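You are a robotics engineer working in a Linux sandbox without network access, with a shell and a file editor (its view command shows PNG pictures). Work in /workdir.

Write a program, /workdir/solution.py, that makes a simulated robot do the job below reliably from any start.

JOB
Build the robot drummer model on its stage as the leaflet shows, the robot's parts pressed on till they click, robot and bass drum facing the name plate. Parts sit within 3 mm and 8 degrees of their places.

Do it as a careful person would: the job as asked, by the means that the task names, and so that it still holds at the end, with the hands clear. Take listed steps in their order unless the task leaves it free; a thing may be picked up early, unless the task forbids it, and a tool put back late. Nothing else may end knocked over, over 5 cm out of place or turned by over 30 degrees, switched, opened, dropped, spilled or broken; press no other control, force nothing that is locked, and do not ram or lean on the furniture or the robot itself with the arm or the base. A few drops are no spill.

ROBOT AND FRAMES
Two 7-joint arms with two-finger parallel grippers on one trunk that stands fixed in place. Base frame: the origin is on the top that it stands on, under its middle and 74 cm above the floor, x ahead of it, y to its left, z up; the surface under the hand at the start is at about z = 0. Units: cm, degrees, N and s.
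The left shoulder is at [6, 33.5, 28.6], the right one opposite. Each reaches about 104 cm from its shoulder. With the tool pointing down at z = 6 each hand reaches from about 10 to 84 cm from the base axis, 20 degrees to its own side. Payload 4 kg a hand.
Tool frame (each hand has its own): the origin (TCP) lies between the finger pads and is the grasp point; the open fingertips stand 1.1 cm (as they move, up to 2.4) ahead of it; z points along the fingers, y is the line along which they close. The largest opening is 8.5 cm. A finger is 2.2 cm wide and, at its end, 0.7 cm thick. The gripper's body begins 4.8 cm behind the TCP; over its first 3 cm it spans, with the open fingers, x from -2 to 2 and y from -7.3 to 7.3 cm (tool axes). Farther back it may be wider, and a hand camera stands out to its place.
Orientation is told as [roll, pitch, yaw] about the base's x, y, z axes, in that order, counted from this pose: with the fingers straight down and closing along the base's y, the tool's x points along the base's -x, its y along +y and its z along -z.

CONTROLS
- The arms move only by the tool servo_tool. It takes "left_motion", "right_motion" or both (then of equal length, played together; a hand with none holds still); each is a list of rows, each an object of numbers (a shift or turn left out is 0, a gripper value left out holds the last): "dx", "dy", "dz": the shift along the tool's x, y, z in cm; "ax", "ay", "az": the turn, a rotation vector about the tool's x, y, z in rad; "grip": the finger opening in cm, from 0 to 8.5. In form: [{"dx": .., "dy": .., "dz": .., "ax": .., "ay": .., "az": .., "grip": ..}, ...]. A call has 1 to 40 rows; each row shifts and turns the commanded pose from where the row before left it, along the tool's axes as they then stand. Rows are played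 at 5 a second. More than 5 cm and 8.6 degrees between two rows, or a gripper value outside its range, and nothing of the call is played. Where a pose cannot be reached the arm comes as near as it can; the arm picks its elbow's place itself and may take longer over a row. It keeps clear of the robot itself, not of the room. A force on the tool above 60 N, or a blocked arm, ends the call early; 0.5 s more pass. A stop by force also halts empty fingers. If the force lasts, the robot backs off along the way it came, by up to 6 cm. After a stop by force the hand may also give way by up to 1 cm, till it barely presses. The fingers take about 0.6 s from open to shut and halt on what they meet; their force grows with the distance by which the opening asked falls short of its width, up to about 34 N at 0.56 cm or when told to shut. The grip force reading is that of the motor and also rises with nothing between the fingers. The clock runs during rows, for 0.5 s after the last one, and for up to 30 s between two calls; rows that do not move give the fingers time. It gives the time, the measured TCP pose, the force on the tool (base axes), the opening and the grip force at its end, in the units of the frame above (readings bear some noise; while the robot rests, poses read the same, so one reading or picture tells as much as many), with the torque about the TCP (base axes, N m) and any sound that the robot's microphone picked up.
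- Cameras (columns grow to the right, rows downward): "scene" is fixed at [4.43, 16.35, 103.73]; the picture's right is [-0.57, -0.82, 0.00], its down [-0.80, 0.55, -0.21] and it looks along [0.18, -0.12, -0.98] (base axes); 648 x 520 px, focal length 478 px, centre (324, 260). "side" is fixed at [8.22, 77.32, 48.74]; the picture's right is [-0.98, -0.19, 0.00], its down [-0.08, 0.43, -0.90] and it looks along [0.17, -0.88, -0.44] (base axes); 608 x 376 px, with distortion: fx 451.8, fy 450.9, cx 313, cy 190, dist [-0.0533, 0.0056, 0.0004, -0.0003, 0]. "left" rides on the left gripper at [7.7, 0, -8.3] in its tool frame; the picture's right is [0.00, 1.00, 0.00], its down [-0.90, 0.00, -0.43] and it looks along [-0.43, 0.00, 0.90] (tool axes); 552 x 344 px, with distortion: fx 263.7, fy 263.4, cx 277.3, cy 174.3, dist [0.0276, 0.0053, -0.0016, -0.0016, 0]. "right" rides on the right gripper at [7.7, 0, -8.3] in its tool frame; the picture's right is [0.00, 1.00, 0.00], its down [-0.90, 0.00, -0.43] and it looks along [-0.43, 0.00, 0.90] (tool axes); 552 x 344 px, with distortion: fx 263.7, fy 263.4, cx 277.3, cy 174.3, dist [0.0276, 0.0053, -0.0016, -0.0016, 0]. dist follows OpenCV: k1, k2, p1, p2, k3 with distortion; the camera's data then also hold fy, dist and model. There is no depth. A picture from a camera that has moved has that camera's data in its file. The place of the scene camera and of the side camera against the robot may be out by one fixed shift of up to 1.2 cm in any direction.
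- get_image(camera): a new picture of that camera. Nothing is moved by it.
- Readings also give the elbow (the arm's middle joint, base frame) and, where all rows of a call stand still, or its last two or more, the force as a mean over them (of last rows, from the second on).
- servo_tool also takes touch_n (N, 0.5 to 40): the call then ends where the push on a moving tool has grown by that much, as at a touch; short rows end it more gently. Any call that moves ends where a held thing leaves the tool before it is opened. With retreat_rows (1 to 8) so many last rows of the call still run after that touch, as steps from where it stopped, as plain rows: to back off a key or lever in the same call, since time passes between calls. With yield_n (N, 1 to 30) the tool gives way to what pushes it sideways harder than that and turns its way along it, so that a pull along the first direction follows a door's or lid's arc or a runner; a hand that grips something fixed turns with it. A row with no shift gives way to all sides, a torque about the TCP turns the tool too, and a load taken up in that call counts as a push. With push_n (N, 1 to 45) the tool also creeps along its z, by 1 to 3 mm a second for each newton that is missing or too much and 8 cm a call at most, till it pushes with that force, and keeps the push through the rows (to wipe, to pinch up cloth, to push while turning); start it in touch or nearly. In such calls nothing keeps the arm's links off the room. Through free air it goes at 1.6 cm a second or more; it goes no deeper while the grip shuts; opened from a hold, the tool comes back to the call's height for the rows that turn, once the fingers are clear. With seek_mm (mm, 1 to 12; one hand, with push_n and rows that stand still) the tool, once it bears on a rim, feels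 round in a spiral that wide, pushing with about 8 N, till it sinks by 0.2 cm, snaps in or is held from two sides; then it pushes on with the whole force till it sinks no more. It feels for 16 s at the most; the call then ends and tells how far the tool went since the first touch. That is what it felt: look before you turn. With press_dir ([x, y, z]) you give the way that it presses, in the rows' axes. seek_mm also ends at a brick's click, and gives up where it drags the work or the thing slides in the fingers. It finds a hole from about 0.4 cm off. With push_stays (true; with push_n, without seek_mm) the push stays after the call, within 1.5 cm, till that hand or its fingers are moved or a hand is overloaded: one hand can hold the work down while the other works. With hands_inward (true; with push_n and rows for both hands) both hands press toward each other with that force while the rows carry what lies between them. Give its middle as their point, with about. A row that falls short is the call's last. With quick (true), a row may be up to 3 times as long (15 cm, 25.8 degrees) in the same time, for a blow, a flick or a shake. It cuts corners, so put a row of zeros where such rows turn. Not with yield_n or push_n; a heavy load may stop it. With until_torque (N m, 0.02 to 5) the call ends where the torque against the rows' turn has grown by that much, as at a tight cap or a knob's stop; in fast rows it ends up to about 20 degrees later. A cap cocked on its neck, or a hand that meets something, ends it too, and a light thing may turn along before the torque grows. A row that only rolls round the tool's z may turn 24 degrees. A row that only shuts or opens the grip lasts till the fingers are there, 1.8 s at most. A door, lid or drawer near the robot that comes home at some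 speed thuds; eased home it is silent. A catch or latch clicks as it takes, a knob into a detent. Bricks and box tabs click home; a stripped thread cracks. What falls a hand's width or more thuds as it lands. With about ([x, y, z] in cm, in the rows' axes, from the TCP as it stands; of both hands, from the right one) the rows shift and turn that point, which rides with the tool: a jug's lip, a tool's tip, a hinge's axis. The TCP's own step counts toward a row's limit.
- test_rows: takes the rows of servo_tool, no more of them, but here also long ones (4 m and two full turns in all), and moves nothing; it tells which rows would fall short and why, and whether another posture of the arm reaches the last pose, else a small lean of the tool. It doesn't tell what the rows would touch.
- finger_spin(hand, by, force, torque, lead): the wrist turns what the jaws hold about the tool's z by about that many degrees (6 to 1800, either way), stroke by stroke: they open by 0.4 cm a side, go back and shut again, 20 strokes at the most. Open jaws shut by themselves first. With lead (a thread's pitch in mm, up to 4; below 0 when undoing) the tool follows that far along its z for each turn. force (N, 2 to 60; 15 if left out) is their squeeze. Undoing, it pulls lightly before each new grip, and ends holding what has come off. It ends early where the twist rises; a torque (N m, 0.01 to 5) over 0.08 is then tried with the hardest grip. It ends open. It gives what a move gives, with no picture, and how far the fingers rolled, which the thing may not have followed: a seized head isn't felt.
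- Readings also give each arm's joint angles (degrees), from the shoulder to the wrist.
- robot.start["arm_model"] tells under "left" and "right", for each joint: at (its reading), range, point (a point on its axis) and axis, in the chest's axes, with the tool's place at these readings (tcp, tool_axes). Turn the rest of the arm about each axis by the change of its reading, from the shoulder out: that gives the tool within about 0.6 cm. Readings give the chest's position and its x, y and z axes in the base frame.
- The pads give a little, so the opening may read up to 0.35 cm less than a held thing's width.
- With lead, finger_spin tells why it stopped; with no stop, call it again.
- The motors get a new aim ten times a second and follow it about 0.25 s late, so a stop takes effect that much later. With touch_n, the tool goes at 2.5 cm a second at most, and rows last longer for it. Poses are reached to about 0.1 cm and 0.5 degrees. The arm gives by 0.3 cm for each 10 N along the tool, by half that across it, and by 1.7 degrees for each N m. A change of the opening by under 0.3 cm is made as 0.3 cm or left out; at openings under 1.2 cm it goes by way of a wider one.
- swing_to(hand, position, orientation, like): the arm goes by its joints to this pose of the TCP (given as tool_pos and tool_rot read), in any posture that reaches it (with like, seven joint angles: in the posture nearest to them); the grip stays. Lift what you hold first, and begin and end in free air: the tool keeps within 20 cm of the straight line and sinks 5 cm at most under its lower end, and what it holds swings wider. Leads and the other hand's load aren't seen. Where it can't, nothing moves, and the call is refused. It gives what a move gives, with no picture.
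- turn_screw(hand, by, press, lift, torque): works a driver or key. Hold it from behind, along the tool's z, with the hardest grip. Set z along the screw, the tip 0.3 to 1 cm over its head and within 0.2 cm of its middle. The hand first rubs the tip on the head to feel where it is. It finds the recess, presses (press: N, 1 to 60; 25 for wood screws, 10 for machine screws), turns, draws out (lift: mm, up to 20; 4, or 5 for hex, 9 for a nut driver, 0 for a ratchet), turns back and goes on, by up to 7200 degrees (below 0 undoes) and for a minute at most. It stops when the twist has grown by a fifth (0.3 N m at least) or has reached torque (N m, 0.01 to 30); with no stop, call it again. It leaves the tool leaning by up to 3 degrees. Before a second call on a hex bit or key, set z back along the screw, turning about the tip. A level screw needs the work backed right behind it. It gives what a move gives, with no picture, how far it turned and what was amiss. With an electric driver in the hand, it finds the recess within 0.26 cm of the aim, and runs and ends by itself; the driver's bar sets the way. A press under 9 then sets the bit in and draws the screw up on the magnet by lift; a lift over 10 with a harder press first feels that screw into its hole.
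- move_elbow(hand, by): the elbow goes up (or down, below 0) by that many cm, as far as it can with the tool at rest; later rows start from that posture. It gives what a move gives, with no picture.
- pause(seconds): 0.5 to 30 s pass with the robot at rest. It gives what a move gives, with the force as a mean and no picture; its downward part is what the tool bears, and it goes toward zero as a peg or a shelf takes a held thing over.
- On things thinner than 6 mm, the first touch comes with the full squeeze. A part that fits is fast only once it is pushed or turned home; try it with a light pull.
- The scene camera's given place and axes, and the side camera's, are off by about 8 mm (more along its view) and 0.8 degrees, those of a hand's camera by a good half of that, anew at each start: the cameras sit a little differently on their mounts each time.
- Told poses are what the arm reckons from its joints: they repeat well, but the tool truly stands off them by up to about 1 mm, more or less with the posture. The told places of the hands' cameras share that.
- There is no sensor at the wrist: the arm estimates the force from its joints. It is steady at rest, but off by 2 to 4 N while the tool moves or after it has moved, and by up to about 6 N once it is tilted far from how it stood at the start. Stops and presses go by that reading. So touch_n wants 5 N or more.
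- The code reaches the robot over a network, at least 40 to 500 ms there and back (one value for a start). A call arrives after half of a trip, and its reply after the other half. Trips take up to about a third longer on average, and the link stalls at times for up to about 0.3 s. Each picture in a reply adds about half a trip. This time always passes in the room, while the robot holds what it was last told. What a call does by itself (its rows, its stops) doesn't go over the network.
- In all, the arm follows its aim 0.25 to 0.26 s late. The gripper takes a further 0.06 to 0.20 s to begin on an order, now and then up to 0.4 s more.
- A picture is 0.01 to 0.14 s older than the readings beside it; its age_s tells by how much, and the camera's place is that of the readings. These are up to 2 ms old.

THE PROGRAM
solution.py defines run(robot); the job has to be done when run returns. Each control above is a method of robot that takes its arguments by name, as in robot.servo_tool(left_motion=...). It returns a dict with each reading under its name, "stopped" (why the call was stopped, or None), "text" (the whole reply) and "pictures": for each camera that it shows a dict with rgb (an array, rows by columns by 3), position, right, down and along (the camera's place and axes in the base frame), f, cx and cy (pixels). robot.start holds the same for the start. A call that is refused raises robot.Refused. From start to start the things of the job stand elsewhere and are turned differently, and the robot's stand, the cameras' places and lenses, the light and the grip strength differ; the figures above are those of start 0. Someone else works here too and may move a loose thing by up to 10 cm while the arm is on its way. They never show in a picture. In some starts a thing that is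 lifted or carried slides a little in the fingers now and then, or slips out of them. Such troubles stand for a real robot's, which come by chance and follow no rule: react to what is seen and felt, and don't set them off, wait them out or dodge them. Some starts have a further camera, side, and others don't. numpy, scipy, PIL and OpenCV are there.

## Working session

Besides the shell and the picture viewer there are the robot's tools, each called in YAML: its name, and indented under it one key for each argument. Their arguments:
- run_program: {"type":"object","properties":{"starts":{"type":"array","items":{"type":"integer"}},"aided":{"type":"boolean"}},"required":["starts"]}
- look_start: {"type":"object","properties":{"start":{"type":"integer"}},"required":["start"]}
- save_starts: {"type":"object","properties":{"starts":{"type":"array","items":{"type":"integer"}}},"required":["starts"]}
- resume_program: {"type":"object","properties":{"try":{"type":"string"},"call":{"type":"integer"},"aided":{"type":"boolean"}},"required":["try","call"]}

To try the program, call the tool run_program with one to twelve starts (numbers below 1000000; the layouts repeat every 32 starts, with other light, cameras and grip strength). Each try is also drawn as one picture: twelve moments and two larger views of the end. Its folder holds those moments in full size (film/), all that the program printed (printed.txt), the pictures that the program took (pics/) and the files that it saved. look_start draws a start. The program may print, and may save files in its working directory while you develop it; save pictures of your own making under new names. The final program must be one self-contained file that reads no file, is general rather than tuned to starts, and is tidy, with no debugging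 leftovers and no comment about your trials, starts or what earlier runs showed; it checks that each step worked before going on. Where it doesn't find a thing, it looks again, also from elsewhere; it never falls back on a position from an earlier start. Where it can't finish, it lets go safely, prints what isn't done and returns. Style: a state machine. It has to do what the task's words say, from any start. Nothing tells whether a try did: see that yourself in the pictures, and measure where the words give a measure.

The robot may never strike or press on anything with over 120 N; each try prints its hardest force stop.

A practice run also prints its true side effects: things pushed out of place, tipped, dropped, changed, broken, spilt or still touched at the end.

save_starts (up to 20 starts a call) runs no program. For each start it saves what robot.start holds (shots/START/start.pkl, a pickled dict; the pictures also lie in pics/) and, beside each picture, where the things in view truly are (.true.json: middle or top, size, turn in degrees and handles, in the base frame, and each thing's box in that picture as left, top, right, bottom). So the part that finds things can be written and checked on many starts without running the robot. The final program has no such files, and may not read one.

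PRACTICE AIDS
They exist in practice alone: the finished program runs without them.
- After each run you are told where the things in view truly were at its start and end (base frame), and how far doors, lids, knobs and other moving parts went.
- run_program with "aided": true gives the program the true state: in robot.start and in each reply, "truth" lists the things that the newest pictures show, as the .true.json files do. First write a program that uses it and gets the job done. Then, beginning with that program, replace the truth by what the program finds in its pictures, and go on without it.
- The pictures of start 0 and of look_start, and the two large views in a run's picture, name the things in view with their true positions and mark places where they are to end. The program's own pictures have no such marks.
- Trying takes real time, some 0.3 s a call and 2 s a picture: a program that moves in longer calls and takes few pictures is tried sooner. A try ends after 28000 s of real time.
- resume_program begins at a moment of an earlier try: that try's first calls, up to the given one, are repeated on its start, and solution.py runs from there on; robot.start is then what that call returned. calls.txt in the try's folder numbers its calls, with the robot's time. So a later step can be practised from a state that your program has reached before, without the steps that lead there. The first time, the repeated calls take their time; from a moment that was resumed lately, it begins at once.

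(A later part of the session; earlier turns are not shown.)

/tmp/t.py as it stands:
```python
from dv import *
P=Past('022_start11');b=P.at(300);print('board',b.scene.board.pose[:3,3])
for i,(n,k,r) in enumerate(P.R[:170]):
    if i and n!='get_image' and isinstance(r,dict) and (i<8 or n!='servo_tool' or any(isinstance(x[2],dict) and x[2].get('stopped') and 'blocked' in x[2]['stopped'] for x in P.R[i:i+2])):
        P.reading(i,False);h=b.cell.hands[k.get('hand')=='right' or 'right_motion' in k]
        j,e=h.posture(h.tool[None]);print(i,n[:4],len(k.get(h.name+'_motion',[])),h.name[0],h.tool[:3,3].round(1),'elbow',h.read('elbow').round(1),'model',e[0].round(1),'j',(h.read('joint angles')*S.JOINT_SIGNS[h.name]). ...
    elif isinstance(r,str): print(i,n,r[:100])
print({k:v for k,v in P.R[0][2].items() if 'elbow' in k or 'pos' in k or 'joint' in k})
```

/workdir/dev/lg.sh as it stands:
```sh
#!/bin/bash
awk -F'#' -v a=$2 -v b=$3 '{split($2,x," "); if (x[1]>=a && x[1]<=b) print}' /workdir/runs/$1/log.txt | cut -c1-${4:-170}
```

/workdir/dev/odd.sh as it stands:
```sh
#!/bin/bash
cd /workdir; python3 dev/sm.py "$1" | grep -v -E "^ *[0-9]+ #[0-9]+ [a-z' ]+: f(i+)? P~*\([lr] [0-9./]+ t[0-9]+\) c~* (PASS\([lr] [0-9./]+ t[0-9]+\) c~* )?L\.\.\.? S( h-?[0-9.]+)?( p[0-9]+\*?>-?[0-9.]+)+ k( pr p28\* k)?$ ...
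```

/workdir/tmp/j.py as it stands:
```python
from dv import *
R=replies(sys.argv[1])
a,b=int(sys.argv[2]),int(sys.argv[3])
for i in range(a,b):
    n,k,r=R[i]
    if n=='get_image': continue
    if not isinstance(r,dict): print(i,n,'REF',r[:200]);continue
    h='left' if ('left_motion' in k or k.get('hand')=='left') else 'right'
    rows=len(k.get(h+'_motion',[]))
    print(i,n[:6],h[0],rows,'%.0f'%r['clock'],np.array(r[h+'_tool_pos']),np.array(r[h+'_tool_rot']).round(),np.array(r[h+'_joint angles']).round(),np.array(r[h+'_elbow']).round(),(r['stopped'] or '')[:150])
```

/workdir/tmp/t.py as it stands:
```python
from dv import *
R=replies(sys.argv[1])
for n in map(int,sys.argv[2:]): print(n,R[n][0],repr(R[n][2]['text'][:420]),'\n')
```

run_program:
  starts: [1117,1099,1120,1123,1127,1128]

```text
start 1117: the program ran to its end; ended at 1066 s after 547 calls; force stops 0; side effects: none; picture: runs/034_start1117/film.png
truly, at the start (base frame, cm): model stage middle [37.3, -2.5, 2.2], turned -90.0 degrees; model bass drum middle [42.8, 17.5, 5.3], turned -90.0 degrees; small model tom middle [23.3, 13.6, 2.3], turned -50.0 degrees; large model tom middle [14.6, 34.2, 2.0], turned 90.0 degrees; model floor tom middle [43.3, 30.0, 3.5], turned -90.0 degrees; model snare drum middle [10.9, 16.7, 2.5], turned 104.0 degrees; model cymbal stand middle [33.3, 14.5, 6.3], turned -90.0 degrees; large model cymbal middle [12.5, 2.4, 0.8], turned -162.0 degrees; model cymbal stand middle [45.3, -19.5, 6.3], turned -90.0 degrees; small model cymbal middle [14.6, -10.1, 0.8], turned 143.0 degrees; seated robot legs middle [43.3, -35.5, 3.7], turned -90.0 degrees; robot torso middle [43.8, -27.0, 3.6], turned -90.0 degrees; robot arm middle [28.2, -21.5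, 2.4], turned -90.0 degrees; robot arm middle [20.3, -29.8, 1.5], turned -98.0 degrees; robot head middle [29.5, -43.4, 1.7], turned 111.0 degrees; drummer leaflet middle [61.0, -4.0, 13.3], turned -90.0 degrees
truly, at the end (base frame, cm): model stage middle [37.4, -2.5, 2.2], turned -90.0 degrees; model bass drum middle [32.2, -2.5, 6.9], turned -90.0 degrees; small model tom middle [32.2, -5.1, 11.7], turned 71.0 degrees; large model tom middle [32.2, 0.1, 12.1], turned 132.0 degrees; model floor tom middle [40.2, 4.1, 5.1], turned 90.0 degrees; model snare drum middle [40.2, -9.1, 5.0], turned -178.0 degrees; model cymbal stand middle [32.2, 7.3, 7.9], turned -30.0 degrees; large model cymbal middle [32.2, 7.3, 13.1], turned -121.0 degrees; model cymbal stand middle [32.2, -12.2, 7.9], turned -110.0 degrees; small model cymbal middle [32.2, -12.2, 13.1], turned 143.0 degrees; seated robot legs middle [41.7, -2.5, 5.3], turned -90.0 degrees; robot torso middle [43.2, -2.5, 9.8], turned -90.0 degrees; robot arm middle [40.6, 0.7, 11.0], turned -90.0 degrees; robot arm middle [40.6, -5.7, 11.0], turned -90.0 degrees; robot head middle [43.2, -2.5, 12.8], turned -90.0 degrees; teal band t-shirt middle [37.8, 56.9, 3.6], its own corners (two of the hem, then the upper outer ends) [[37.3, 64.8, 0.5], [38.1, 57.6, 0.5], [27.9, 52.0, 0.5], [45.4, 62.4, 0.5]], the middle of its top edge [35.4, 48.5, 0.9], 21% lying open
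truly, parts that move: cooler speed button slides from 0 (shut) to 1 (open) mm: -0 at the start, -0 to -0 on the way, -0 at the end; seventh cooler louvre turns from 0 (shut) to 35 (open) degrees: 0 at the start, 0 to 0 on the way, 0 at the end; cooler swing button slides from 0 (shut) to 1 (open) mm: -0 at the start, -0 to -0 on the way, -0 at the end
The drummer is built.
clock 1066 setbacks 0

start 1099: the program ran to its end; ended at 1273 s after 609 calls; force stops 0; side effects: none; picture: runs/034_start1099/film.png
truly, at the start (base frame, cm): model stage middle [32.3, -2.5, 2.2], turned -90.0 degrees; model bass drum middle [37.8, 17.5, 5.3], turned -90.0 degrees; small model tom middle [17.5, 23.8, 2.3], turned 144.0 degrees; large model tom middle [17.1, 34.3, 2.7], turned 58.0 degrees; model floor tom middle [38.3, 30.0, 3.5], turned -90.0 degrees; model snare drum middle [17.9, 4.8, 3.4], turned 159.0 degrees; model cymbal stand middle [28.3, 14.5, 6.3], turned -90.0 degrees; large model cymbal middle [0.2, 10.6, 0.8], turned -44.0 degrees; model cymbal stand middle [49.0, -16.5, 4.8], turned 30.0 degrees; small model cymbal middle [15.9, -6.3, 1.7], turned 20.0 degrees; seated robot legs middle [38.3, -35.5, 3.7], turned -90.0 degrees; robot torso middle [38.8, -27.0, 3.6], turned -90.0 degrees; robot arm middle [13.4, -25.2, 1.5], turned -118.0 degrees; robot arm middle [19.9, -42.0, 1.0], turned -91.0 degrees; robot head middle [23.3, -36.5, 2.2], turned -90.0 degrees; green project board middle [29.3, -2.5, 0.5], turned -90.0 degrees
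truly, at the end (base frame, cm): model stage middle [32.4, -2.5, 2.2], turned -90.0 degrees; model bass drum middle [27.1, -2.5, 6.9], turned -91.0 degrees; small model tom middle [27.1, -5.1, 11.7], turned 144.0 degrees; large model tom middle [27.2, 0.1, 12.1], turned 77.0 degrees; model floor tom middle [35.2, 4.1, 5.1], turned -131.0 degrees; model snare drum middle [35.1, -9.1, 5.0], turned 40.0 degrees; model cymbal stand middle [27.2, 7.3, 7.9], turned -110.0 degrees; large model cymbal middle [27.2, 7.4, 13.1], turned -104.0 degrees; model cymbal stand middle [27.2, -12.3, 7.9], turned -177.0 degrees; small model cymbal middle [27.2, -12.2, 13.1], turned 20.0 degrees; seated robot legs middle [36.7, -2.5, 5.3], turned -90.0 degrees; robot torso middle [38.2, -2.5, 9.8], turned -90.0 degrees; robot arm middle [35.6, 0.7, 11.0], turned -90.0 degrees; robot arm middle [35.6, -5.7, 11.0], turned -90.0 degrees; robot head middle [38.2, -2.5, 12.8], turned -90.0 degrees; teal band t-shirt middle [32.8, 56.9, 3.6], its own corners (two of the hem, then the upper outer ends) [[32.3, 64.8, 0.5], [33.1, 57.6, 0.5], [22.9, 52.0, 0.5], [40.4, 62.4, 0.5]], the middle of its top edge [30.4, 48.5, 0.9], 21% lying open
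truly, parts that move: cooler swing button slides from 0 (shut) to 1 (open) mm: -0 at the start, -0 to -0 on the way, -0 at the end
The drummer is built.
clock 1273 setbacks 0

start 1120: the program ran to its end; ended at 1342 s after 553 calls; force stops 0; side effects: none; picture: runs/034_start1120/film.png
truly, at the start (base frame, cm): model stage middle [37.3, -2.5, 2.2], turned -90.0 degrees; model bass drum middle [42.8, 17.5, 5.3], turned -90.0 degrees; small model tom middle [12.6, 13.4, 1.4], turned -132.0 degrees; large model tom middle [20.7, 31.2, 2.7], turned 92.0 degrees; model floor tom middle [43.3, 30.0, 3.5], turned -90.0 degrees; model snare drum middle [22.8, 4.4, 3.4], turned 53.0 degrees; model cymbal stand middle [33.8, 13.3, 6.3], turned -145.0 degrees; large model cymbal middle [14.0, 21.6, 0.8], turned -173.0 degrees; model cymbal stand middle [45.3, -19.5, 6.3], turned -90.0 degrees; small model cymbal middle [14.8, -8.3, 0.8], turned -178.0 degrees; seated robot legs middle [43.3, -35.5, 3.7], turned -90.0 degrees; robot torso middle [43.8, -27.0, 3.6], turned -90.0 degrees; robot arm middle [14.2, -23.6, 0.6], turned 169.0 degrees; robot arm middle [24.1, -32.3, 1.5], turned -119.0 degrees; robot head middle [27.4, -43.3, 1.6], turned -170.0 degrees; drummer leaflet middle [63.4, -4.2, 13.3], turned -91.0 degrees
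truly, at the end (base frame, cm): model stage middle [37.4, -2.5, 2.2], turned -90.0 degrees; model bass drum middle [32.3, -2.5, 6.9], turned -91.0 degrees; small model tom middle [32.2, -5.0, 11.7], turned -132.0 degrees; large model tom middle [32.3, 0.1, 12.1], turned 152.0 degrees; model floor tom middle [40.2, 4.1, 5.1], turned 11.0 degrees; model snare drum middle [40.3, -9.1, 5.0], turned -28.0 degrees; model cymbal stand middle [32.2, 7.3, 7.9], turned -165.0 degrees; large model cymbal middle [32.2, 7.3, 13.1], turned -172.0 degrees; model cymbal stand middle [32.2, -12.3, 7.9], turned -90.0 degrees; small model cymbal middle [32.2, -12.2, 13.1], turned 142.0 degrees; seated robot legs middle [41.8, -2.5, 5.3], turned -90.0 degrees; robot torso middle [43.2, -2.5, 9.8], turned -90.0 degrees; robot arm middle [40.6, 0.7, 11.0], turned -90.0 degrees; robot arm middle [40.7, -5.7, 11.0], turned -90.0 degrees; robot head middle [43.2, -2.5, 12.8], turned -89.0 degrees; teal band t-shirt middle [37.8, 56.9, 3.6], its own corners (two of the hem, then the upper outer ends) [[37.3, 64.8, 0.5], [38.1, 57.6, 0.5], [27.9, 52.0, 0.5], [45.4, 62.4, 0.5]], the middle of its top edge [35.4, 48.5, 0.9], 21% lying open
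truly, parts that move: seventh cooler louvre turns from 0 (shut) to 35 (open) degrees: 0 at the start, 0 to 0 on the way, 0 at the end
The drummer is built.
clock 1342 setbacks 0

start 1123: the program ran to its end; ended at 1031 s after 517 calls; force stops 0; side effects: none; picture: runs/034_start1123/film.png
truly, at the start (base frame, cm): model stage middle [39.1, 2.9, 2.2], turned 96.0 degrees; model bass drum middle [42.8, 22.5, 5.3], turned -90.0 degrees; small model tom middle [21.9, 23.7, 2.3], turned -81.0 degrees; large model tom middle [21.4, 35.7, 2.7], turned 9.0 degrees; model floor tom middle [43.3, 35.0, 3.5], turned -90.0 degrees; model snare drum middle [33.3, 28.5, 3.4], turned -90.0 degrees; model cymbal stand middle [33.3, 19.5, 6.3], turned -90.0 degrees; large model cymbal middle [9.9, 21.2, 0.8], turned 16.0 degrees; model cymbal stand middle [45.3, -14.5, 6.3], turned -90.0 degrees; small model cymbal middle [19.1, 0.2, 1.7], turned -156.0 degrees; seated robot legs middle [43.3, -30.5, 3.7], turned -90.0 degrees; robot torso middle [43.8, -22.0, 3.6], turned -90.0 degrees; robot arm middle [30.1, -39.3, 1.5], turned -73.0 degrees; robot arm middle [28.2, -24.0, 2.4], turned -90.0 degrees; robot head middle [21.5, -18.9, 2.2], turned -170.0 degrees; green project board middle [34.3, 2.5, 0.5], turned -90.0 degrees
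truly, at the end (base frame, cm): model stage middle [38.9, 2.8, 2.2], turned 97.0 degrees; model bass drum middle [44.1, 3.4, 6.9], turned 97.0 degrees; small model tom middle [43.8, 6.0, 11.7], turned 20.0 degrees; large model tom middle [44.4, 0.8, 12.1], turned 69.0 degrees; model floor tom middle [36.9, -4.1, 5.1], turned 91.0 degrees; model snare drum middle [35.4, 9.0, 5.0], turned -30.0 degrees; model cymbal stand middle [42.9, 13.1, 7.9], turned -110.0 degrees; large model cymbal middle [45.3, -6.3, 13.1], turned -24.0 degrees; model cymbal stand middle [45.3, -6.3, 7.9], turned -50.0 degrees; small model cymbal middle [42.9, 13.1, 13.1], turned -176.0 degrees; seated robot legs middle [34.6, 2.3, 5.3], turned 97.0 degrees; robot torso middle [33.2, 2.1, 9.8], turned 97.0 degrees; robot arm middle [36.2, -0.7, 11.0], turned 97.0 degrees; robot arm middle [35.3, 5.6, 11.0], turned 97.0 degrees; robot head middle [33.2, 2.1, 12.8], turned 97.0 degrees; teal band t-shirt middle [37.8, 61.9, 3.6], its own corners (two of the hem, then the upper outer ends) [[37.3, 69.8, 0.5], [38.1, 62.6, 0.5], [27.9, 57.0, 0.5], [45.4, 67.4, 0.5]], the middle of its top edge [35.4, 53.5, 0.9], 21% lying open
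The drummer is built.
clock 1031 setbacks 0

start 1127: the program ran to its end; ended at 1169 s after 635 calls; force stops 0; side effects: none; picture: runs/034_start1127/film.png
truly, at the start (base frame, cm): model stage middle [37.3, -2.5, 2.2], turned -90.0 degrees; model bass drum middle [42.8, 17.5, 5.3], turned -90.0 degrees; small model tom middle [23.3, 16.2, 2.3], turned -18.0 degrees; large model tom middle [19.7, 32.4, 2.7], turned -95.0 degrees; model floor tom middle [43.3, 30.0, 3.5], turned -90.0 degrees; model snare drum middle [16.5, 22.7, 1.9], turned 46.0 degrees; model cymbal stand middle [49.7, 2.9, 6.3], turned 5.0 degrees; large model cymbal middle [19.6, 5.2, 1.7], turned -48.0 degrees; model cymbal stand middle [45.3, -19.5, 6.3], turned -90.0 degrees; small model cymbal middle [23.9, -3.8, 1.7], turned -111.0 degrees; seated robot legs middle [43.3, -35.5, 3.7], turned -90.0 degrees; robot torso middle [51.4, -30.1, 1.8], turned 87.0 degrees; robot arm middle [28.2, -21.5, 2.4], turned -90.0 degrees; robot arm middle [16.2, -24.8, 1.0], turned -180.0 degrees; robot head middle [28.3, -36.5, 2.2], turned -90.0 degrees; drummer leaflet middle [63.2, -2.5, 13.3], turned -90.0 degrees
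truly, at the end (base frame, cm): model stage middle [37.4, -2.5, 2.2], turned -90.0 degrees; model bass drum middle [32.2, -2.5, 6.9], turned -91.0 degrees; small model tom middle [32.1, -5.1, 11.7], turned 82.0 degrees; large model tom middle [32.2, 0.1, 12.1], turned -55.0 degrees; model floor tom middle [40.2, 4.1, 5.1], turned 49.0 degrees; model snare drum middle [40.2, -9.1, 5.0], turned -158.0 degrees; model cymbal stand middle [32.2, 7.3, 7.9], turned 25.0 degrees; large model cymbal middle [32.2, 7.3, 13.1], turned 13.0 degrees; model cymbal stand middle [32.2, -12.3, 7.9], turned -90.0 degrees; small model cymbal middle [32.2, -12.2, 13.1], turned -154.0 degrees; seated robot legs middle [41.7, -2.5, 5.3], turned -90.0 degrees; robot torso middle [43.2, -2.5, 9.8], turned -90.0 degrees; robot arm middle [40.6, 0.7, 11.0], turned -90.0 degrees; robot arm middle [40.6, -5.7, 11.0], turned -90.0 degrees; robot head middle [43.2, -2.5, 12.8], turned -90.0 degrees; teal band t-shirt middle [37.8, 56.9, 3.6], its own corners (two of the hem, then the upper outer ends) [[37.3, 64.8, 0.5], [38.1, 57.6, 0.5], [27.9, 52.0, 0.5], [45.4, 62.4, 0.5]], the middle of its top edge [35.4, 48.5, 0.9], 21% lying open
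truly, parts that move: cooler swing button slides from 0 (shut) to 1 (open) mm: -0 at the start, -0 to -0 on the way, -0 at the end
PICK, right arm: it is not where it was
The drummer is built.
clock 1169 setbacks 1

start 1128: the program ran to its end; ended at 1268 s after 623 calls; force stops 0; side effects: none; picture: runs/034_start1128/film.png
truly, at the start (base frame, cm): model stage middle [37.3, -7.5, 2.2], turned -90.0 degrees; model bass drum middle [42.8, 12.5, 5.3], turned -90.0 degrees; small model tom middle [12.9, -0.8, 1.4], turned 48.0 degrees; large model tom middle [19.8, 32.5, 1.8], turned 113.0 degrees; model floor tom middle [43.3, 25.0, 3.5], turned -90.0 degrees; model snare drum middle [13.7, 20.5, 2.5], turned -115.0 degrees; model cymbal stand middle [33.3, 9.5, 6.3], turned -90.0 degrees; large model cymbal middle [18.6, 9.8, 1.7], turned 108.0 degrees; model cymbal stand middle [44.1, -23.4, 6.3], turned 112.0 degrees; small model cymbal middle [21.1, -4.3, 1.7], turned -164.0 degrees; seated robot legs middle [43.4, -40.5, 3.7], turned -90.0 degrees; robot torso middle [43.8, -32.0, 3.6], turned -90.0 degrees; robot arm middle [28.2, -26.5, 2.4], turned -90.0 degrees; robot arm middle [28.2, -34.0, 2.4], turned -90.0 degrees; robot head middle [19.0, -32.8, 2.2], turned -68.0 degrees; green project board middle [34.3, -7.5, 0.5], turned -90.0 degrees
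truly, at the end (base frame, cm): model stage middle [37.4, -7.5, 2.2], turned -90.0 degrees; model bass drum middle [32.2, -7.5, 6.9], turned -90.0 degrees; small model tom middle [32.2, -10.0, 11.7], turned 108.0 degrees; large model tom middle [32.2, -4.9, 12.1], turned -167.0 degrees; model floor tom middle [40.2, -0.9, 5.1], turned 50.0 degrees; model snare drum middle [40.2, -14.1, 5.0], turned 91.0 degrees; model cymbal stand middle [32.2, 2.3, 7.9], turned -30.0 degrees; large model cymbal middle [32.2, 2.3, 13.1], turned -156.0 degrees; model cymbal stand middle [32.2, -17.3, 7.9], turned 112.0 degrees; small model cymbal middle [32.2, -17.2, 13.1], turned -154.0 degrees; seated robot legs middle [41.7, -7.5, 5.3], turned -90.0 degrees; robot torso middle [43.2, -7.5, 9.8], turned -90.0 degrees; robot arm middle [40.6, -4.3, 11.0], turned -90.0 degrees; robot arm middle [40.6, -10.7, 11.0], turned -90.0 degrees; robot head middle [43.2, -7.5, 12.8], turned -90.0 degrees; teal band t-shirt middle [37.7, 51.9, 3.6], its own corners (two of the hem, then the upper outer ends) [[37.3, 59.8, 0.5], [38.1, 52.6, 0.5], [27.9, 47.0, 0.5], [45.4, 57.4, 0.5]], the middle of its top edge [35.4, 43.5, 0.9], 21% lying open
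PICK, head: the fingers did not get to it
PICK, head: the left arm fell short of its path
PICK, head: the left arm fell short of its path
The drummer is built.
clock 1268 setbacks 3
```

```bash
cd /workdir; dev/odd.sh '034_*' | cut -c1-190 | head -70; n=$(grep -n "FIND head" runs/034_start1128/log.txt | head -1 | cut -d: -f1); sed -n "$n,+36p" runs/034_start1128/log.txt | cut -c1-170
```

```text
== 034_start1099
 397 #185 left arm: f P(r 1.32/1.25 t23) c PASS SET_DOWN h-8.07 fii P(l 1.64/1.55 t7) c PASS(r 1.20/1.20 t82) c L.. S h0.16 p8>0.15 k pr p30* k
== 034_start1117
== 034_start1120
 475 #182 left arm: f P(r 1.64/1.55 t27) c PASS(l 1.20/1.20 t21) c L.. S h0.76 L.. S h0.09 p8>0.02 k pr p28* k
== 034_start1123
 631 #307 large tom: f P(l 3.96/4.00 t31) c L.. S h0.77 p12>0.71 L.. S h0.83 p12>0.71 L.. S h-0.07 p8>-0.11 k
== 034_start1127
 303 #132 right arm: f P !! it is not where it was#136  fii P(r 1.20/1.20 t19) c PASS SET_DOWN h-8.67 fi P(r 1.20/1.20 t10) c L.. S h0.74 L.. S h0.13 p8>0.05 k pr p32* k
 869 #450 small tom: f P(l 3.00/3.00 t15) c L.. S h0.87 p12>0.82 L.. S h0.87 p12>0.77 L.. S h0.88 p12>0.83 L.. S h0.83 p12>-0.03 p8>-0.03 k
== 034_start1128
 253 #111 right arm: f P(r 1.21/1.20 t20) c L.. S h0.80 L.. S h0.12 p8>0.05 k pr p28* k
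 375 #189 head: fiii P !! the fingers did not get to it#218  fii P !! the left arm fell short of its path#236  f P !! the left arm fell short of its path#242  SURVEY fiii P SHOVE fiii P(r 3.
 375 #189 FIND head right
 395 #198    confirm head True 0.51 False [ 18.85 -32.8    0.87   0.05   1.13 -68.11]
 406 #203    confirm head True 0.57 False [ 19.02 -32.82   0.87   0.43   0.29 -68.15]
 420 #208    confirm head True 0.54 True [ 18.94 -32.86   0.9    0.24  -0.24 -68.09]
 420 #208 PICK head right
 436 #216    refine True 0.72 [-0.05  0.08 -0.02 -0.08  0.44  0.01]
 438 #218   !! the fingers did not get to it
 438 #218 RECOVER head left
 439 #221    measure 2 [0.6 0.6] stage [0.03 0.01 0.05]
 439 #221 FIND head left
 458 #228    confirm head True 0.52 False [ 18.85 -32.8    0.86   0.09   1.17 -68.21]
 470 #232    confirm head True 0.55 True [ 19.   -32.82   0.89   0.46   0.63 -68.09]
 470 #232 PICK head left
 480 #236   !! the left arm fell short of its path
 480 #236 RECOVER head left
 482 #239    measure 2 [0.65 0.65] stage [ 0.03  0.02 -0.04]
 482 #239 FIND head left
 482 #239 PICK head left
 486 #242   !! the left arm fell short of its path
 486 #242 RECOVER head left
 487 #245    measure 2 [0.72 0.72] stage [-0.   -0.01  0.01]
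 487 #245 SURVEY head left
 585 #289    measure 18 [0.86 0.86] stage [-0.04 -0.03  0.03]
 585 #289    confirm bass drum True 0.51 True [ 42.81  12.46   0.94  -0.39  -0.51 -89.9 ]
 585 #289    confirm floor tom True 0.53 True [ 43.31  24.99   0.82  -0.14   0.04 -47.27]
 585 #289    confirm small cymbal True 0.87 True [21.05 -4.31  0.96 -0.03  0.62 19.21]
 585 #289    confirm large cymbal True 0.73 True [  18.79    9.79    0.92   24.1    -4.5  -157.76]
 585 #289    confirm large tom True 0.46 True [ 19.82  32.53   0.03  -0.39   0.08 167.04]
 585 #289    confirm snare drum True 0.40 True [ 13.58  20.51  -0.01   0.05   0.18 -50.05]
 585 #289    confirm head True 0.52 False [ 18.84 -32.92   0.9   -1.09  -0.38 -67.8 ]
 585 #289    confirm small tom True 0.43 True [  12.81   -0.86   -0.02    0.14   -0.42 -133.13]
 585 #289    confirm large cymbal's stand True 0.53 True [ 33.28   9.46   0.81  -0.07   0.18 -92.4 ]
 585 #289    confirm small cymbal's stand True 0.48 True [ 44.04 -23.49   0.85  -0.11  -0.02 -16.88]
 585 #289    found [('head', True)]
 585 #289 FIND head left
 618 #297    confirm head True 0.37 False [ 18.86 -32.8    0.87   0.18   1.07 -68.1 ]
 627 #300    confirm head True 0.52 False [ 19.02 -32.81   0.88   0.52   0.41 -68.09]
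```

```bash
cd /workdir && dev/py tmp/j.py 034_start1128 208 246 | cut -c1-260; dev/py tmp/t.py 034_start1128 218 236 | cut -c1-700; dev/lg.sh 034_start1128 300 345 | head -30
```

```text
209 servo_ l 1 423 [31.83 14.05 23.91] [ -0.   0. -10.] [ 26.   7. -11. 113.   2.  60. 152.] [11. 31. 70.] 
210 servo_ r 18 427 [ 32.   -50.03  24.11] [ -0.   0. 100.] [-11.   5.  24. 115.  -2.  60. -44.] [ 10. -34.  71.] 
211 servo_ l 17 431 [ 24.81 -24.02  12.31] [-9. 14. 90.] [80. 39. 10. 88. -3. 37. 18.] [11.  7. 61.] 
212 swing_ l 0 433 [ 24.73 -23.99  12.31] [-9. 14. 90.] [74. 39. -1. 88.  8. 37.  8.] [14.  8. 61.] 
213 servo_ l 2 434 [ 20.4  -28.6   10.06] [ -4.  18. 105.] [81. 44.  4. 85.  4. 33. -7.] [11.  4. 59.] 
214 swing_ l 0 435 [ 20.41 -28.56  10.08] [ -4.  19. 104.] [ 79.  44.   0.  85.   8.  33. -10.] [12.  5. 59.] 
215 servo_ l 3 436 [ 18.48 -30.16   9.08] [ -1.  20. 110.] [ 82.  45.   2.  84.   6.  32. -16.] [11.  3. 58.] 
217 servo_ l 3 438 [ 18.5  -30.51   8.34] [ -1.  20. 111.] [ 83.  46.   2.  84.   6.  31. -17.] [11.  3. 58.] 
218 servo_ l 15 438 [ 18.5  -30.51   8.23] [ -1.  20. 111.] [ 83.  46.   2.  84.   6.  31. -17.] [11.  3. 58.] 
219 servo_ l 6 439 [ 18.5  -30.51   8.24] [ -1.  20. 111.] [ 83.  46.   2.  84.   6.  31. -17.] [11.  3. 58.] 
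222 servo_ l 22 445 [24.09 13.97 24.03] [   0.   -0. -170.] [ 52.  -1.   7. 121.  -0.  60. -56.] [ 6. 34. 71.] 
223 servo_ r 12 448 [ 21.14 -43.01  15.96] [38. -2. 18.] [-25.  28.  40. 123. -23.  75. -80.] [ 24. -42.  65.] 
224 swing_ r 0 451 [ 21.15 -43.    15.92] [38. -2. 18.] [-52.  25.   3. 122. -14.  70. -96.] [ 16. -47.  67.] 
225 servo_ r 11 454 [ 19.41 -39.12   7.25] [51. 17. -9.] [ -57.   47.   10.  127.  -25.   61. -107.] [ 23. -59.  57.] 
227 servo_ r 18 458 [ 23.31 -33.29   9.06] [ 32. -11. 101.] [-17.  35. -19. 125.   8.  56. -84.] [ 29. -41.  63.] 
229 servo_ l 1 461 [24.1  13.97 24.02] [   0.   -0. -170.] [ 52.  -1.   7. 121.  -0.  60. -56.] [ 6. 34. 71.] 
230 servo_ r 14 464 [ 31.94 -50.02  24.02] [  0.   0. 100.] [-43.   5. -11. 114.   1.  60. -48.] [  8. -36.  70.] 
231 servo_ l 24 470 [ 20.4  -28.66   8.92] [-32. -11. -37.] [  68.   45.    5.   95.  -63.   30. -152.] [17.  6. 59.] 
233 servo_ l 1 472 [ 20.4  -28.66   8.92] [-32. -11. -38.] [  68.   45.    5.   95.  -63.   30. -152.] [17.  6. 59.] 
234 servo_ l 30 478 [ 17.76 -29.85   8.71] [  8.  16. 131.] [ 75.  46.  -8.  84.  12.  33. -38.] [14.  4. 58.] 
235 servo_ l 5 479 [ 17.76 -29.85   8.71] [  8.  16. 131.] [ 75.  46.  -8.  83.  12.  33. -38.] [14.  4. 58.] 
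236 servo_ l 5 480 [ 17.76 -29.85   8.71] [  8.  16. 131.] [ 75.  46.  -8.  83.  12.  33. -38.] [14.  4. 58.] 
237 servo_ l 6 482 [ 17.39 -28.37  13.47] [  8.  16. 131.] [ 75.  40.  -9.  84.  11.  38. -38.] [14.  7. 61.] 
240 servo_ l 5 484 [ 17.82 -29.66  12.18] [  5.  14. 125.] [ 74.  45. -10.  78.  12.  43. -33.] [14.  5. 59.] 
241 servo_ l 4 485 [ 17.84 -29.65  12.21] [  5.  14. 125.] [ 74.  44. -10.  78.  12.  43. -33.] [15.  5. 59.] 
242 servo_ l 4 486 [ 17.84 -29.65  12.2 ] [  5.  14. 125.] [ 74.  44. -10.  78.  12.  43. -33.] [15.  5. 59.] 
243 servo_ l 6 487 [ 17.65 -28.88  15.2 ] [  5.  14. 125.] [ 74.  42. -11.  78.  12.  46. -32.] [14.  6. 60.] 
218 servo_tool "clock: 438.5\nleft_tool_pos: [18.5, -30.51, 8.23]\nleft_tool_rot: [-1.1, 19.9, 110.6]\nleft_contact_force: [0.5, 0.0, 0.9]\nleft_torque: [0.07, 0.2, -0.23]\nleft_width: 4.15\nleft_gripper_force: 0.1\nleft_joint angles: [82.6, 46.3, 2.5, 83.8, 6.4, 30.8, -17.0]\nleft_elbow: [10.52, 2.89, 57.61]\nleft hand out of reach, approached as far as the arm can: row 2 (row 2: the arm would meet the robot's body; short by 0.3 cm and 0.0 " 

236 servo_tool "clock: 480.1\nleft_tool_pos: [17.76, -29.85, 8.71]\nleft_tool_rot: [8.4, 15.9, 131.1]\nleft_contact_force: [0.2, -0.7, 0.4]\nleft_torque: [0.08, 0.14, -0.14]\nleft_width: 4.15\nleft_gripper_force: 0.0\nleft_joint angles: [75.2, 46.0, -7.8, 83.4, 11.8, 33.4, -38.5]\nleft_elbow: [14.28, 3.9, 57.92]\nleft hand out of reach, approached as far as the arm can: row 1 (row 1: the arm would meet the robot's body; short by 0.3 cm and 6" 

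 627 #300    confirm head True 0.52 False [ 19.02 -32.81   0.88   0.52   0.41 -68.09]
 634 #303    confirm head True 0.54 True [ 18.97 -32.85   0.89   0.21  -0.17 -68.06]
 634 #303 PICK head left
 634 #303 SHOVE head left
 662 #311 FIND head right
 670 #316    confirm head True 0.30 False [ 20.82 -31.5    0.85   0.11   1.14 -67.39]
 680 #320    confirm head True 0.61 False [ 20.98 -31.54   0.87   0.38   0.54 -67.34]
 685 #322    confirm head True 0.57 True [ 20.92 -31.56   0.89   0.12  -0.04 -67.41]
 685 #322 PICK head right
 703 #329    refine True 0.57 [ 0.01 -0.04  0.03 -0.09  0.14  0.08]
 709 #332    grip right at [ 20.89 -31.58   0.91] g [0.   0.95 2.84] [ 0.   -0.5  -0.87] w 3.81/3.80 tilt 30
 711 #333 CARRY head right
 711 #334    load True 0.63 [-0.1   0.06 -0.07 -0.53 -0.65 -0.23]
 726 #336    watch [-14.68  -8.36  11.66] own [11.8   0.14  9.73]
 726 #336 LINE_UP head right
 726 #338    load True 0.60 [ 0.05 -0.06 -0.03  1.24 -0.39  1.32]
 726 #338    measure 2 [0.77 0.59 0.65 0.77 0.59 0.65] stage [-0.01 -0.01  0.02] [-0.11  0.08  3.55  0.22  0.43 -0.26] [-0.02 -0.01 -0.01  0.24 -0.19 -0.4 ]
 730 #342    load True 0.59 [-0.01  0.   -0.04  0.27  0.18  0.35]
 730 #342    measure 2 [0.75 0.59 0.68 0.75 0.59 0.68] stage [ 0.01  0.   -0.02] [-0.01  0.09  1.23  1.02  0.07  0.45] [-0.02 -0.   -0.03  0.2  -0.17 -0.35]
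 730 #342 SEAT head right
 735 #344    stop right row 7 (r [44.02 -7.49 15.02] [-1.4  1.   1.2] h 0.75
 737 #345    push (12,) {} [ 0.03  0.03 -0.28]  [-2.  -0.8 10.9] h 0.47
```

run_program:
  starts: [1168,1169,1158,1156,1162,1174]

```text
start 1168: the program ran to its end; ended at 1091 s after 567 calls; force stops 0; side effects: none; picture: runs/035_start1168/film.png
truly, at the start (base frame, cm): model stage middle [37.3, -2.5, 2.2], turned -90.0 degrees; model bass drum middle [42.8, 17.5, 5.3], turned -90.0 degrees; small model tom middle [13.0, 6.0, 1.4], turned -83.0 degrees; large model tom middle [21.8, 34.1, 2.7], turned -146.0 degrees; model floor tom middle [43.3, 30.0, 3.5], turned -90.0 degrees; model snare drum middle [5.6, 9.1, 2.5], turned 168.0 degrees; model cymbal stand middle [49.6, 2.3, 6.3], turned -175.0 degrees; large model cymbal middle [20.0, 2.0, 1.7], turned 113.0 degrees; model cymbal stand middle [45.3, -19.5, 6.3], turned -90.0 degrees; small model cymbal middle [19.2, -14.4, 1.7], turned -69.0 degrees; seated robot legs middle [43.4, -35.5, 3.7], turned -90.0 degrees; robot torso middle [43.8, -27.0, 3.6], turned -90.0 degrees; robot arm middle [28.2, -21.5, 2.4], turned -90.0 degrees; robot arm middle [31.6, -43.7, 0.6], turned 10.0 degrees; robot head middle [19.3, -24.6, 2.2], turned 55.0 degrees; drummer leaflet middle [63.0, -0.4, 13.3], turned -91.0 degrees
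truly, at the end (base frame, cm): model stage middle [37.4, -2.5, 2.2], turned -90.0 degrees; model bass drum middle [32.2, -2.5, 6.9], turned -90.0 degrees; small model tom middle [32.2, -5.1, 11.7], turned -83.0 degrees; large model tom middle [32.2, 0.1, 12.1], turned -126.0 degrees; model floor tom middle [40.2, 4.0, 5.1], turned 49.0 degrees; model snare drum middle [40.2, -9.1, 5.0], turned 28.0 degrees; model cymbal stand middle [32.2, 7.3, 7.9], turned -175.0 degrees; large model cymbal middle [32.2, 7.3, 13.1], turned 67.0 degrees; model cymbal stand middle [32.2, -12.3, 7.9], turned -70.0 degrees; small model cymbal middle [32.2, -12.3, 13.1], turned -88.0 degrees; seated robot legs middle [41.7, -2.5, 5.3], turned -90.0 degrees; robot torso middle [43.2, -2.5, 9.8], turned -90.0 degrees; robot arm middle [40.6, 0.6, 11.0], turned -90.0 degrees; robot arm middle [40.6, -5.8, 11.0], turned -90.0 degrees; robot head middle [43.2, -2.6, 12.8], turned -89.0 degrees; teal band t-shirt middle [37.7, 56.9, 3.6], its own corners (two of the hem, then the upper outer ends) [[37.3, 64.8, 0.5], [38.1, 57.6, 0.5], [27.9, 52.0, 0.5], [45.4, 62.4, 0.5]], the middle of its top edge [35.4, 48.5, 0.9], 21% lying open
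truly, parts that move: cooler swing button slides from 0 (shut) to 1 (open) mm: -0 at the start, -0 to -0 on the way, -0 at the end; cooler cool button slides from 0 (shut) to 1 (open) mm: -0 at the start, -0 to -0 on the way, -0 at the end
PICK, torso: it is not where it was
CARRY, large cymbal: the left arm was stopped: stopped in row 5 (left hand): the held thing left the tool; the commanded pose is now the measured one
The drummer is built.
clock 1092 setbacks 2

start 1169: the program ran to its end; ended at 1046 s after 520 calls; force stops 0; side effects: none; picture: runs/035_start1169/film.png
truly, at the start (base frame, cm): model stage middle [37.3, -2.5, 2.2], turned -90.0 degrees; model bass drum middle [42.8, 17.5, 5.3], turned -90.0 degrees; small model tom middle [12.7, 24.9, 1.4], turned -148.0 degrees; large model tom middle [22.4, 34.2, 2.7], turned -34.0 degrees; model floor tom middle [43.3, 30.0, 3.5], turned -90.0 degrees; model snare drum middle [21.7, 25.0, 3.4], turned -156.0 degrees; model cymbal stand middle [33.3, 14.5, 6.3], turned -90.0 degrees; large model cymbal middle [13.1, 7.7, 0.8], turned 27.0 degrees; model cymbal stand middle [45.3, -19.5, 6.3], turned -90.0 degrees; small model cymbal middle [12.3, -1.8, 0.8], turned 132.0 degrees; seated robot legs middle [43.3, -35.5, 3.7], turned -90.0 degrees; robot torso middle [43.8, -27.0, 3.6], turned -90.0 degrees; robot arm middle [19.6, -28.8, 1.5], turned 142.0 degrees; robot arm middle [28.2, -29.0, 2.4], turned -90.0 degrees; robot head middle [31.9, -43.1, 1.7], turned 8.0 degrees; drummer leaflet middle [63.8, -0.7, 13.3], turned -90.0 degrees
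truly, at the end (base frame, cm): model stage middle [37.4, -2.5, 2.2], turned -90.0 degrees; model bass drum middle [32.2, -2.5, 6.9], turned -91.0 degrees; small model tom middle [32.1, -5.1, 11.7], turned -147.0 degrees; large model tom middle [32.2, 0.1, 12.1], turned 5.0 degrees; model floor tom middle [40.2, 4.1, 5.1], turned 51.0 degrees; model snare drum middle [40.2, -9.1, 5.0], turned -56.0 degrees; model cymbal stand middle [32.2, 7.3, 7.9], turned -110.0 degrees; large model cymbal middle [32.2, 7.3, 13.1], turned 86.0 degrees; model cymbal stand middle [32.2, -12.3, 7.9], turned -90.0 degrees; small model cymbal middle [32.2, -12.3, 13.1], turned 152.0 degrees; seated robot legs middle [41.7, -2.5, 5.3], turned -90.0 degrees; robot torso middle [43.2, -2.5, 9.8], turned -90.0 degrees; robot arm middle [40.6, 0.7, 11.0], turned -90.0 degrees; robot arm middle [40.6, -5.7, 11.0], turned -90.0 degrees; robot head middle [43.2, -2.5, 12.8], turned -89.0 degrees; teal band t-shirt middle [37.8, 56.9, 3.6], its own corners (two of the hem, then the upper outer ends) [[37.3, 64.8, 0.5], [38.1, 57.6, 0.5], [27.9, 52.0, 0.5], [45.4, 62.4, 0.5]], the middle of its top edge [35.4, 48.5, 0.9], 21% lying open
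truly, parts that move: seventh cooler louvre turns from 0 (shut) to 35 (open) degrees: 0 at the start, 0 to 0 on the way, 0 at the end
PICK, left arm: it is not where it was
The drummer is built.
clock 1046 setbacks 1

start 1158: the program ran to its end; ended at 1267 s after 594 calls; force stops 0; side effects: none; picture: runs/035_start1158/film.png
truly, at the start (base frame, cm): model stage middle [39.5, -3.7, 2.2], turned 90.0 degrees; model bass drum middle [42.8, 17.5, 5.3], turned -90.0 degrees; small model tom middle [6.0, 19.7, 1.4], turned 12.0 degrees; large model tom middle [21.3, 33.2, 2.7], turned 34.0 degrees; model floor tom middle [43.3, 30.0, 3.5], turned -90.0 degrees; model snare drum middle [7.0, 7.4, 2.5], turned 176.0 degrees; model cymbal stand middle [49.2, 12.4, 6.3], turned -36.0 degrees; large model cymbal middle [20.6, 24.7, 1.7], turned 5.0 degrees; model cymbal stand middle [45.3, -19.5, 6.3], turned -90.0 degrees; small model cymbal middle [10.7, -9.6, 0.8], turned -30.0 degrees; seated robot legs middle [43.3, -35.5, 3.7], turned -90.0 degrees; robot torso middle [43.8, -27.0, 3.6], turned -90.0 degrees; robot arm middle [21.9, -22.5, 1.5], turned -50.0 degrees; robot arm middle [27.2, -43.4, 1.1], turned -92.0 degrees; robot head middle [11.5, -25.8, 1.3], turned 124.0 degrees; green project board middle [34.3, -2.5, 0.5], turned -90.0 degrees
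truly, at the end (base frame, cm): model stage middle [39.5, -3.7, 2.2], turned 90.0 degrees; model bass drum middle [44.7, -3.7, 6.9], turned 87.0 degrees; small model tom middle [44.9, -1.1, 11.7], turned -48.0 degrees; large model tom middle [44.6, -6.3, 12.1], turned 91.0 degrees; model floor tom middle [36.7, -10.3, 5.1], turned -33.0 degrees; model snare drum middle [36.8, 2.9, 5.0], turned -144.0 degrees; model cymbal stand middle [44.7, 6.0, 7.9], turned -36.0 degrees; large model cymbal middle [44.7, -13.5, 13.1], turned 9.0 degrees; model cymbal stand middle [44.7, -13.5, 7.9], turned -70.0 degrees; small model cymbal middle [44.8, 6.1, 13.1], turned 10.0 degrees; seated robot legs middle [35.2, -3.7, 5.3], turned 89.0 degrees; robot torso middle [33.7, -3.7, 9.8], turned 90.0 degrees; robot arm middle [36.3, -0.5, 11.0], turned 90.0 degrees; robot arm middle [36.3, -6.9, 11.0], turned 90.0 degrees; robot head middle [33.7, -3.7, 12.8], turned 90.0 degrees; teal band t-shirt middle [37.8, 56.9, 3.6], its own corners (two of the hem, then the upper outer ends) [[37.3, 64.8, 0.5], [38.1, 57.6, 0.5], [27.9, 52.0, 0.5], [45.4, 62.4, 0.5]], the middle of its top edge [35.4, 48.5, 0.9], 21% lying open
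truly, parts that move: cooler swing button slides from 0 (shut) to 1 (open) mm: -0 at the start, -0 to -0 on the way, -0 at the end
PASS_ON, left arm: the left arm was stopped: stopped in row 23 (left hand): the held thing left the tool; the commanded pose is now the measured one
CARRY, bass drum: the left arm was stopped: stopped in row 3 (left hand): the held thing left the tool; the commanded pose is now the measured one
The drummer is built.
clock 1267 setbacks 2

start 1156: the program ran to its end; ended at 1596 s after 701 calls; force stops 0; side effects: none; picture: runs/035_start1156/film.png
truly, at the start (base frame, cm): model stage middle [37.3, 2.5, 2.2], turned -90.0 degrees; model bass drum middle [42.8, 22.5, 5.3], turned -90.0 degrees; small model tom middle [13.5, 20.2, 1.5], turned -14.0 degrees; large model tom middle [21.6, 47.1, 2.0], turned 1.0 degrees; model floor tom middle [43.3, 35.0, 3.5], turned -90.0 degrees; model snare drum middle [33.3, 28.5, 3.4], turned -90.0 degrees; model cymbal stand middle [33.3, 19.5, 6.3], turned -90.0 degrees; large model cymbal middle [10.1, 21.1, 0.8], turned 156.0 degrees; model cymbal stand middle [35.1, -12.9, 6.3], turned -5.0 degrees; small model cymbal middle [12.3, 5.0, 0.8], turned -132.0 degrees; seated robot legs middle [43.3, -30.5, 3.7], turned -90.0 degrees; robot torso middle [43.8, -22.0, 3.6], turned -90.0 degrees; robot arm middle [34.7, -36.5, 1.5], turned 1.0 degrees; robot arm middle [28.2, -24.0, 2.4], turned -90.0 degrees; robot head middle [14.5, -24.1, 1.3], turned 62.0 degrees; drummer leaflet middle [61.0, 4.7, 13.3], turned -90.0 degrees
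truly, at the end (base frame, cm): model stage middle [37.3, 2.4, 2.2], turned -90.0 degrees; model bass drum middle [46.4, 20.6, 2.9], turned -93.0 degrees; small model tom middle [13.7, 21.1, 1.4], turned -72.0 degrees; large model tom middle [21.6, 47.1, 2.0], turned 1.0 degrees; model floor tom middle [40.2, 9.1, 5.1], turned -110.0 degrees; model snare drum middle [40.1, -4.2, 5.0], turned -171.0 degrees; model cymbal stand middle [32.2, 12.3, 7.9], turned 25.0 degrees; large model cymbal middle [32.2, 12.3, 13.1], turned 116.0 degrees; model cymbal stand middle [32.1, -7.3, 7.9], turned -5.0 degrees; small model cymbal middle [32.1, -7.3, 13.1], turned -132.0 degrees; seated robot legs middle [41.7, 2.4, 5.3], turned -90.0 degrees; robot torso middle [43.1, 2.4, 9.8], turned -90.0 degrees; robot arm middle [40.5, -0.8, 11.0], turned -90.0 degrees; robot arm middle [40.5, 5.6, 11.0], turned -90.0 degrees; robot head middle [43.1, 2.4, 12.8], turned -90.0 degrees; teal band t-shirt middle [37.8, 61.9, 3.6], its own corners (two of the hem, then the upper outer ends) [[37.3, 69.8, 0.5], [38.1, 62.6, 0.5], [27.9, 57.0, 0.5], [45.4, 67.4, 0.5]], the middle of its top edge [35.4, 53.5, 0.9], 21% lying open
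truly, parts that move: seventh cooler louvre turns from 0 (shut) to 35 (open) degrees: 0 at the start, 0 to 0 on the way, 0 at the end; cooler speed button slides from 0 (shut) to 1 (open) mm: -0 at the start, -0 to -0 on the way, -0 at the end; cooler swing button slides from 0 (shut) to 1 (open) mm: -0 at the start, -0 to -0 on the way, -0 at the end
CARRY, bass drum: the left arm was stopped: stopped in row 12 (left hand): the held thing left the tool; the commanded pose is now the measured one
PICK, large cymbal's stand: it is not where it was
Not done: bass drum, large tom, small tom
clock 1596 setbacks 2

start 1162: the program ran to its end; ended at 1274 s after 548 calls; force stops 0; side effects: none; picture: runs/035_start1162/film.png
truly, at the start (base frame, cm): model stage middle [37.3, -2.5, 2.2], turned -90.0 degrees; model bass drum middle [42.8, 17.5, 5.3], turned -90.0 degrees; small model tom middle [11.7, 26.1, 1.4], turned -139.0 degrees; large model tom middle [21.5, 33.2, 2.7], turned -36.0 degrees; model floor tom middle [43.3, 30.0, 3.5], turned -90.0 degrees; model snare drum middle [33.3, 23.5, 3.4], turned -90.0 degrees; model cymbal stand middle [33.3, 14.5, 6.3], turned -90.0 degrees; large model cymbal middle [14.8, 4.1, 0.8], turned -136.0 degrees; model cymbal stand middle [45.3, -19.5, 6.3], turned -90.0 degrees; small model cymbal middle [15.6, -12.6, 0.8], turned 26.0 degrees; seated robot legs middle [43.4, -35.5, 3.7], turned -90.0 degrees; robot torso middle [43.8, -27.0, 3.6], turned -90.0 degrees; robot arm middle [18.8, -23.9, 1.5], turned 170.0 degrees; robot arm middle [28.2, -29.0, 2.4], turned -90.0 degrees; robot head middle [27.5, -43.1, 1.3], turned -170.0 degrees; drummer leaflet middle [62.3, -1.1, 13.3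], turned -89.0 degrees
truly, at the end (base frame, cm): model stage middle [37.4, -2.5, 2.2], turned -90.0 degrees; model bass drum middle [32.2, -2.5, 6.9], turned -88.0 degrees; small model tom middle [32.2, -5.1, 11.7], turned -138.0 degrees; large model tom middle [32.1, 0.1, 12.1], turned 104.0 degrees; model floor tom middle [40.2, 4.1, 5.1], turned 90.0 degrees; model snare drum middle [40.2, -9.1, 5.0], turned 170.0 degrees; model cymbal stand middle [32.2, 7.3, 7.9], turned -10.0 degrees; large model cymbal middle [32.2, 7.3, 13.1], turned -96.0 degrees; model cymbal stand middle [32.2, -12.3, 7.9], turned -90.0 degrees; small model cymbal middle [32.2, -12.3, 13.1], turned 6.0 degrees; seated robot legs middle [41.8, -2.5, 5.3], turned -90.0 degrees; robot torso middle [43.2, -2.5, 9.8], turned -91.0 degrees; robot arm middle [40.6, 0.7, 11.0], turned -90.0 degrees; robot arm middle [40.6, -5.7, 11.0], turned -91.0 degrees; robot head middle [43.2, -2.5, 12.8], turned -90.0 degrees; teal band t-shirt middle [37.7, 56.9, 3.6], its own corners (two of the hem, then the upper outer ends) [[37.3, 64.8, 0.5], [38.1, 57.6, 0.5], [27.9, 52.0, 0.5], [45.4, 62.4, 0.5]], the middle of its top edge [35.4, 48.5, 0.9], 21% lying open
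truly, parts that move: cooler swing button slides from 0 (shut) to 1 (open) mm: -0 at the start, -0 to -0 on the way, -0 at the end
CARRY, large tom: the left arm was stopped: stopped in row 18 (left hand): the held thing left the tool; the commanded pose is now the measured one
The drummer is built.
clock 1274 setbacks 1

start 1174: the program ran to its end; ended at 1102 s after 541 calls; force stops 0; side effects: none; picture: runs/035_start1174/film.png
truly, at the start (base frame, cm): model stage middle [37.3, -2.5, 2.2], turned -90.0 degrees; model bass drum middle [42.8, 17.5, 5.3], turned -90.0 degrees; small model tom middle [22.0, 18.8, 2.3], turned -126.0 degrees; large model tom middle [22.6, 31.5, 2.7], turned -171.0 degrees; model floor tom middle [43.3, 30.0, 3.5], turned -90.0 degrees; model snare drum middle [14.1, 18.9, 2.5], turned 52.0 degrees; model cymbal stand middle [33.3, 14.5, 6.3], turned -90.0 degrees; large model cymbal middle [21.1, 2.3, 1.7], turned -94.0 degrees; model cymbal stand middle [45.3, -19.5, 6.3], turned -90.0 degrees; small model cymbal middle [13.0, -8.4, 0.8], turned -58.0 degrees; seated robot legs middle [43.4, -35.5, 3.7], turned -90.0 degrees; robot torso middle [43.8, -27.0, 3.6], turned -90.0 degrees; robot arm middle [18.1, -23.1, 1.4], turned 180.0 degrees; robot arm middle [28.2, -29.0, 2.4], turned -90.0 degrees; robot head middle [28.3, -36.5, 2.2], turned -90.0 degrees; green project board middle [34.3, -2.5, 0.5], turned -90.0 degrees
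truly, at the end (base frame, cm): model stage middle [37.4, -2.5, 2.2], turned -90.0 degrees; model bass drum middle [32.2, -2.5, 6.9], turned -89.0 degrees; small model tom middle [32.3, -5.1, 11.7], turned 174.0 degrees; large model tom middle [32.2, 0.2, 12.1], turned -91.0 degrees; model floor tom middle [40.2, 4.1, 5.1], turned 30.0 degrees; model snare drum middle [40.2, -9.1, 5.0], turned -59.0 degrees; model cymbal stand middle [32.2, 7.3, 7.9], turned -20.0 degrees; large model cymbal middle [32.2, 7.3, 13.1], turned -31.0 degrees; model cymbal stand middle [32.2, -12.2, 7.9], turned -110.0 degrees; small model cymbal middle [32.2, -12.2, 13.1], turned -54.0 degrees; seated robot legs middle [41.7, -2.5, 5.3], turned -90.0 degrees; robot torso middle [43.2, -2.5, 9.8], turned -90.0 degrees; robot arm middle [40.6, 0.7, 11.0], turned -90.0 degrees; robot arm middle [40.6, -5.7, 11.0], turned -90.0 degrees; robot head middle [43.2, -2.5, 12.8], turned -90.0 degrees; teal band t-shirt middle [37.7, 56.9, 3.6], its own corners (two of the hem, then the upper outer ends) [[37.3, 64.8, 0.5], [38.1, 57.6, 0.5], [27.9, 52.0, 0.5], [45.4, 62.4, 0.5]], the middle of its top edge [35.4, 48.5, 0.9], 21% lying open
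PICK, legs: it is not where it was
The drummer is built.
clock 1102 setbacks 1
```

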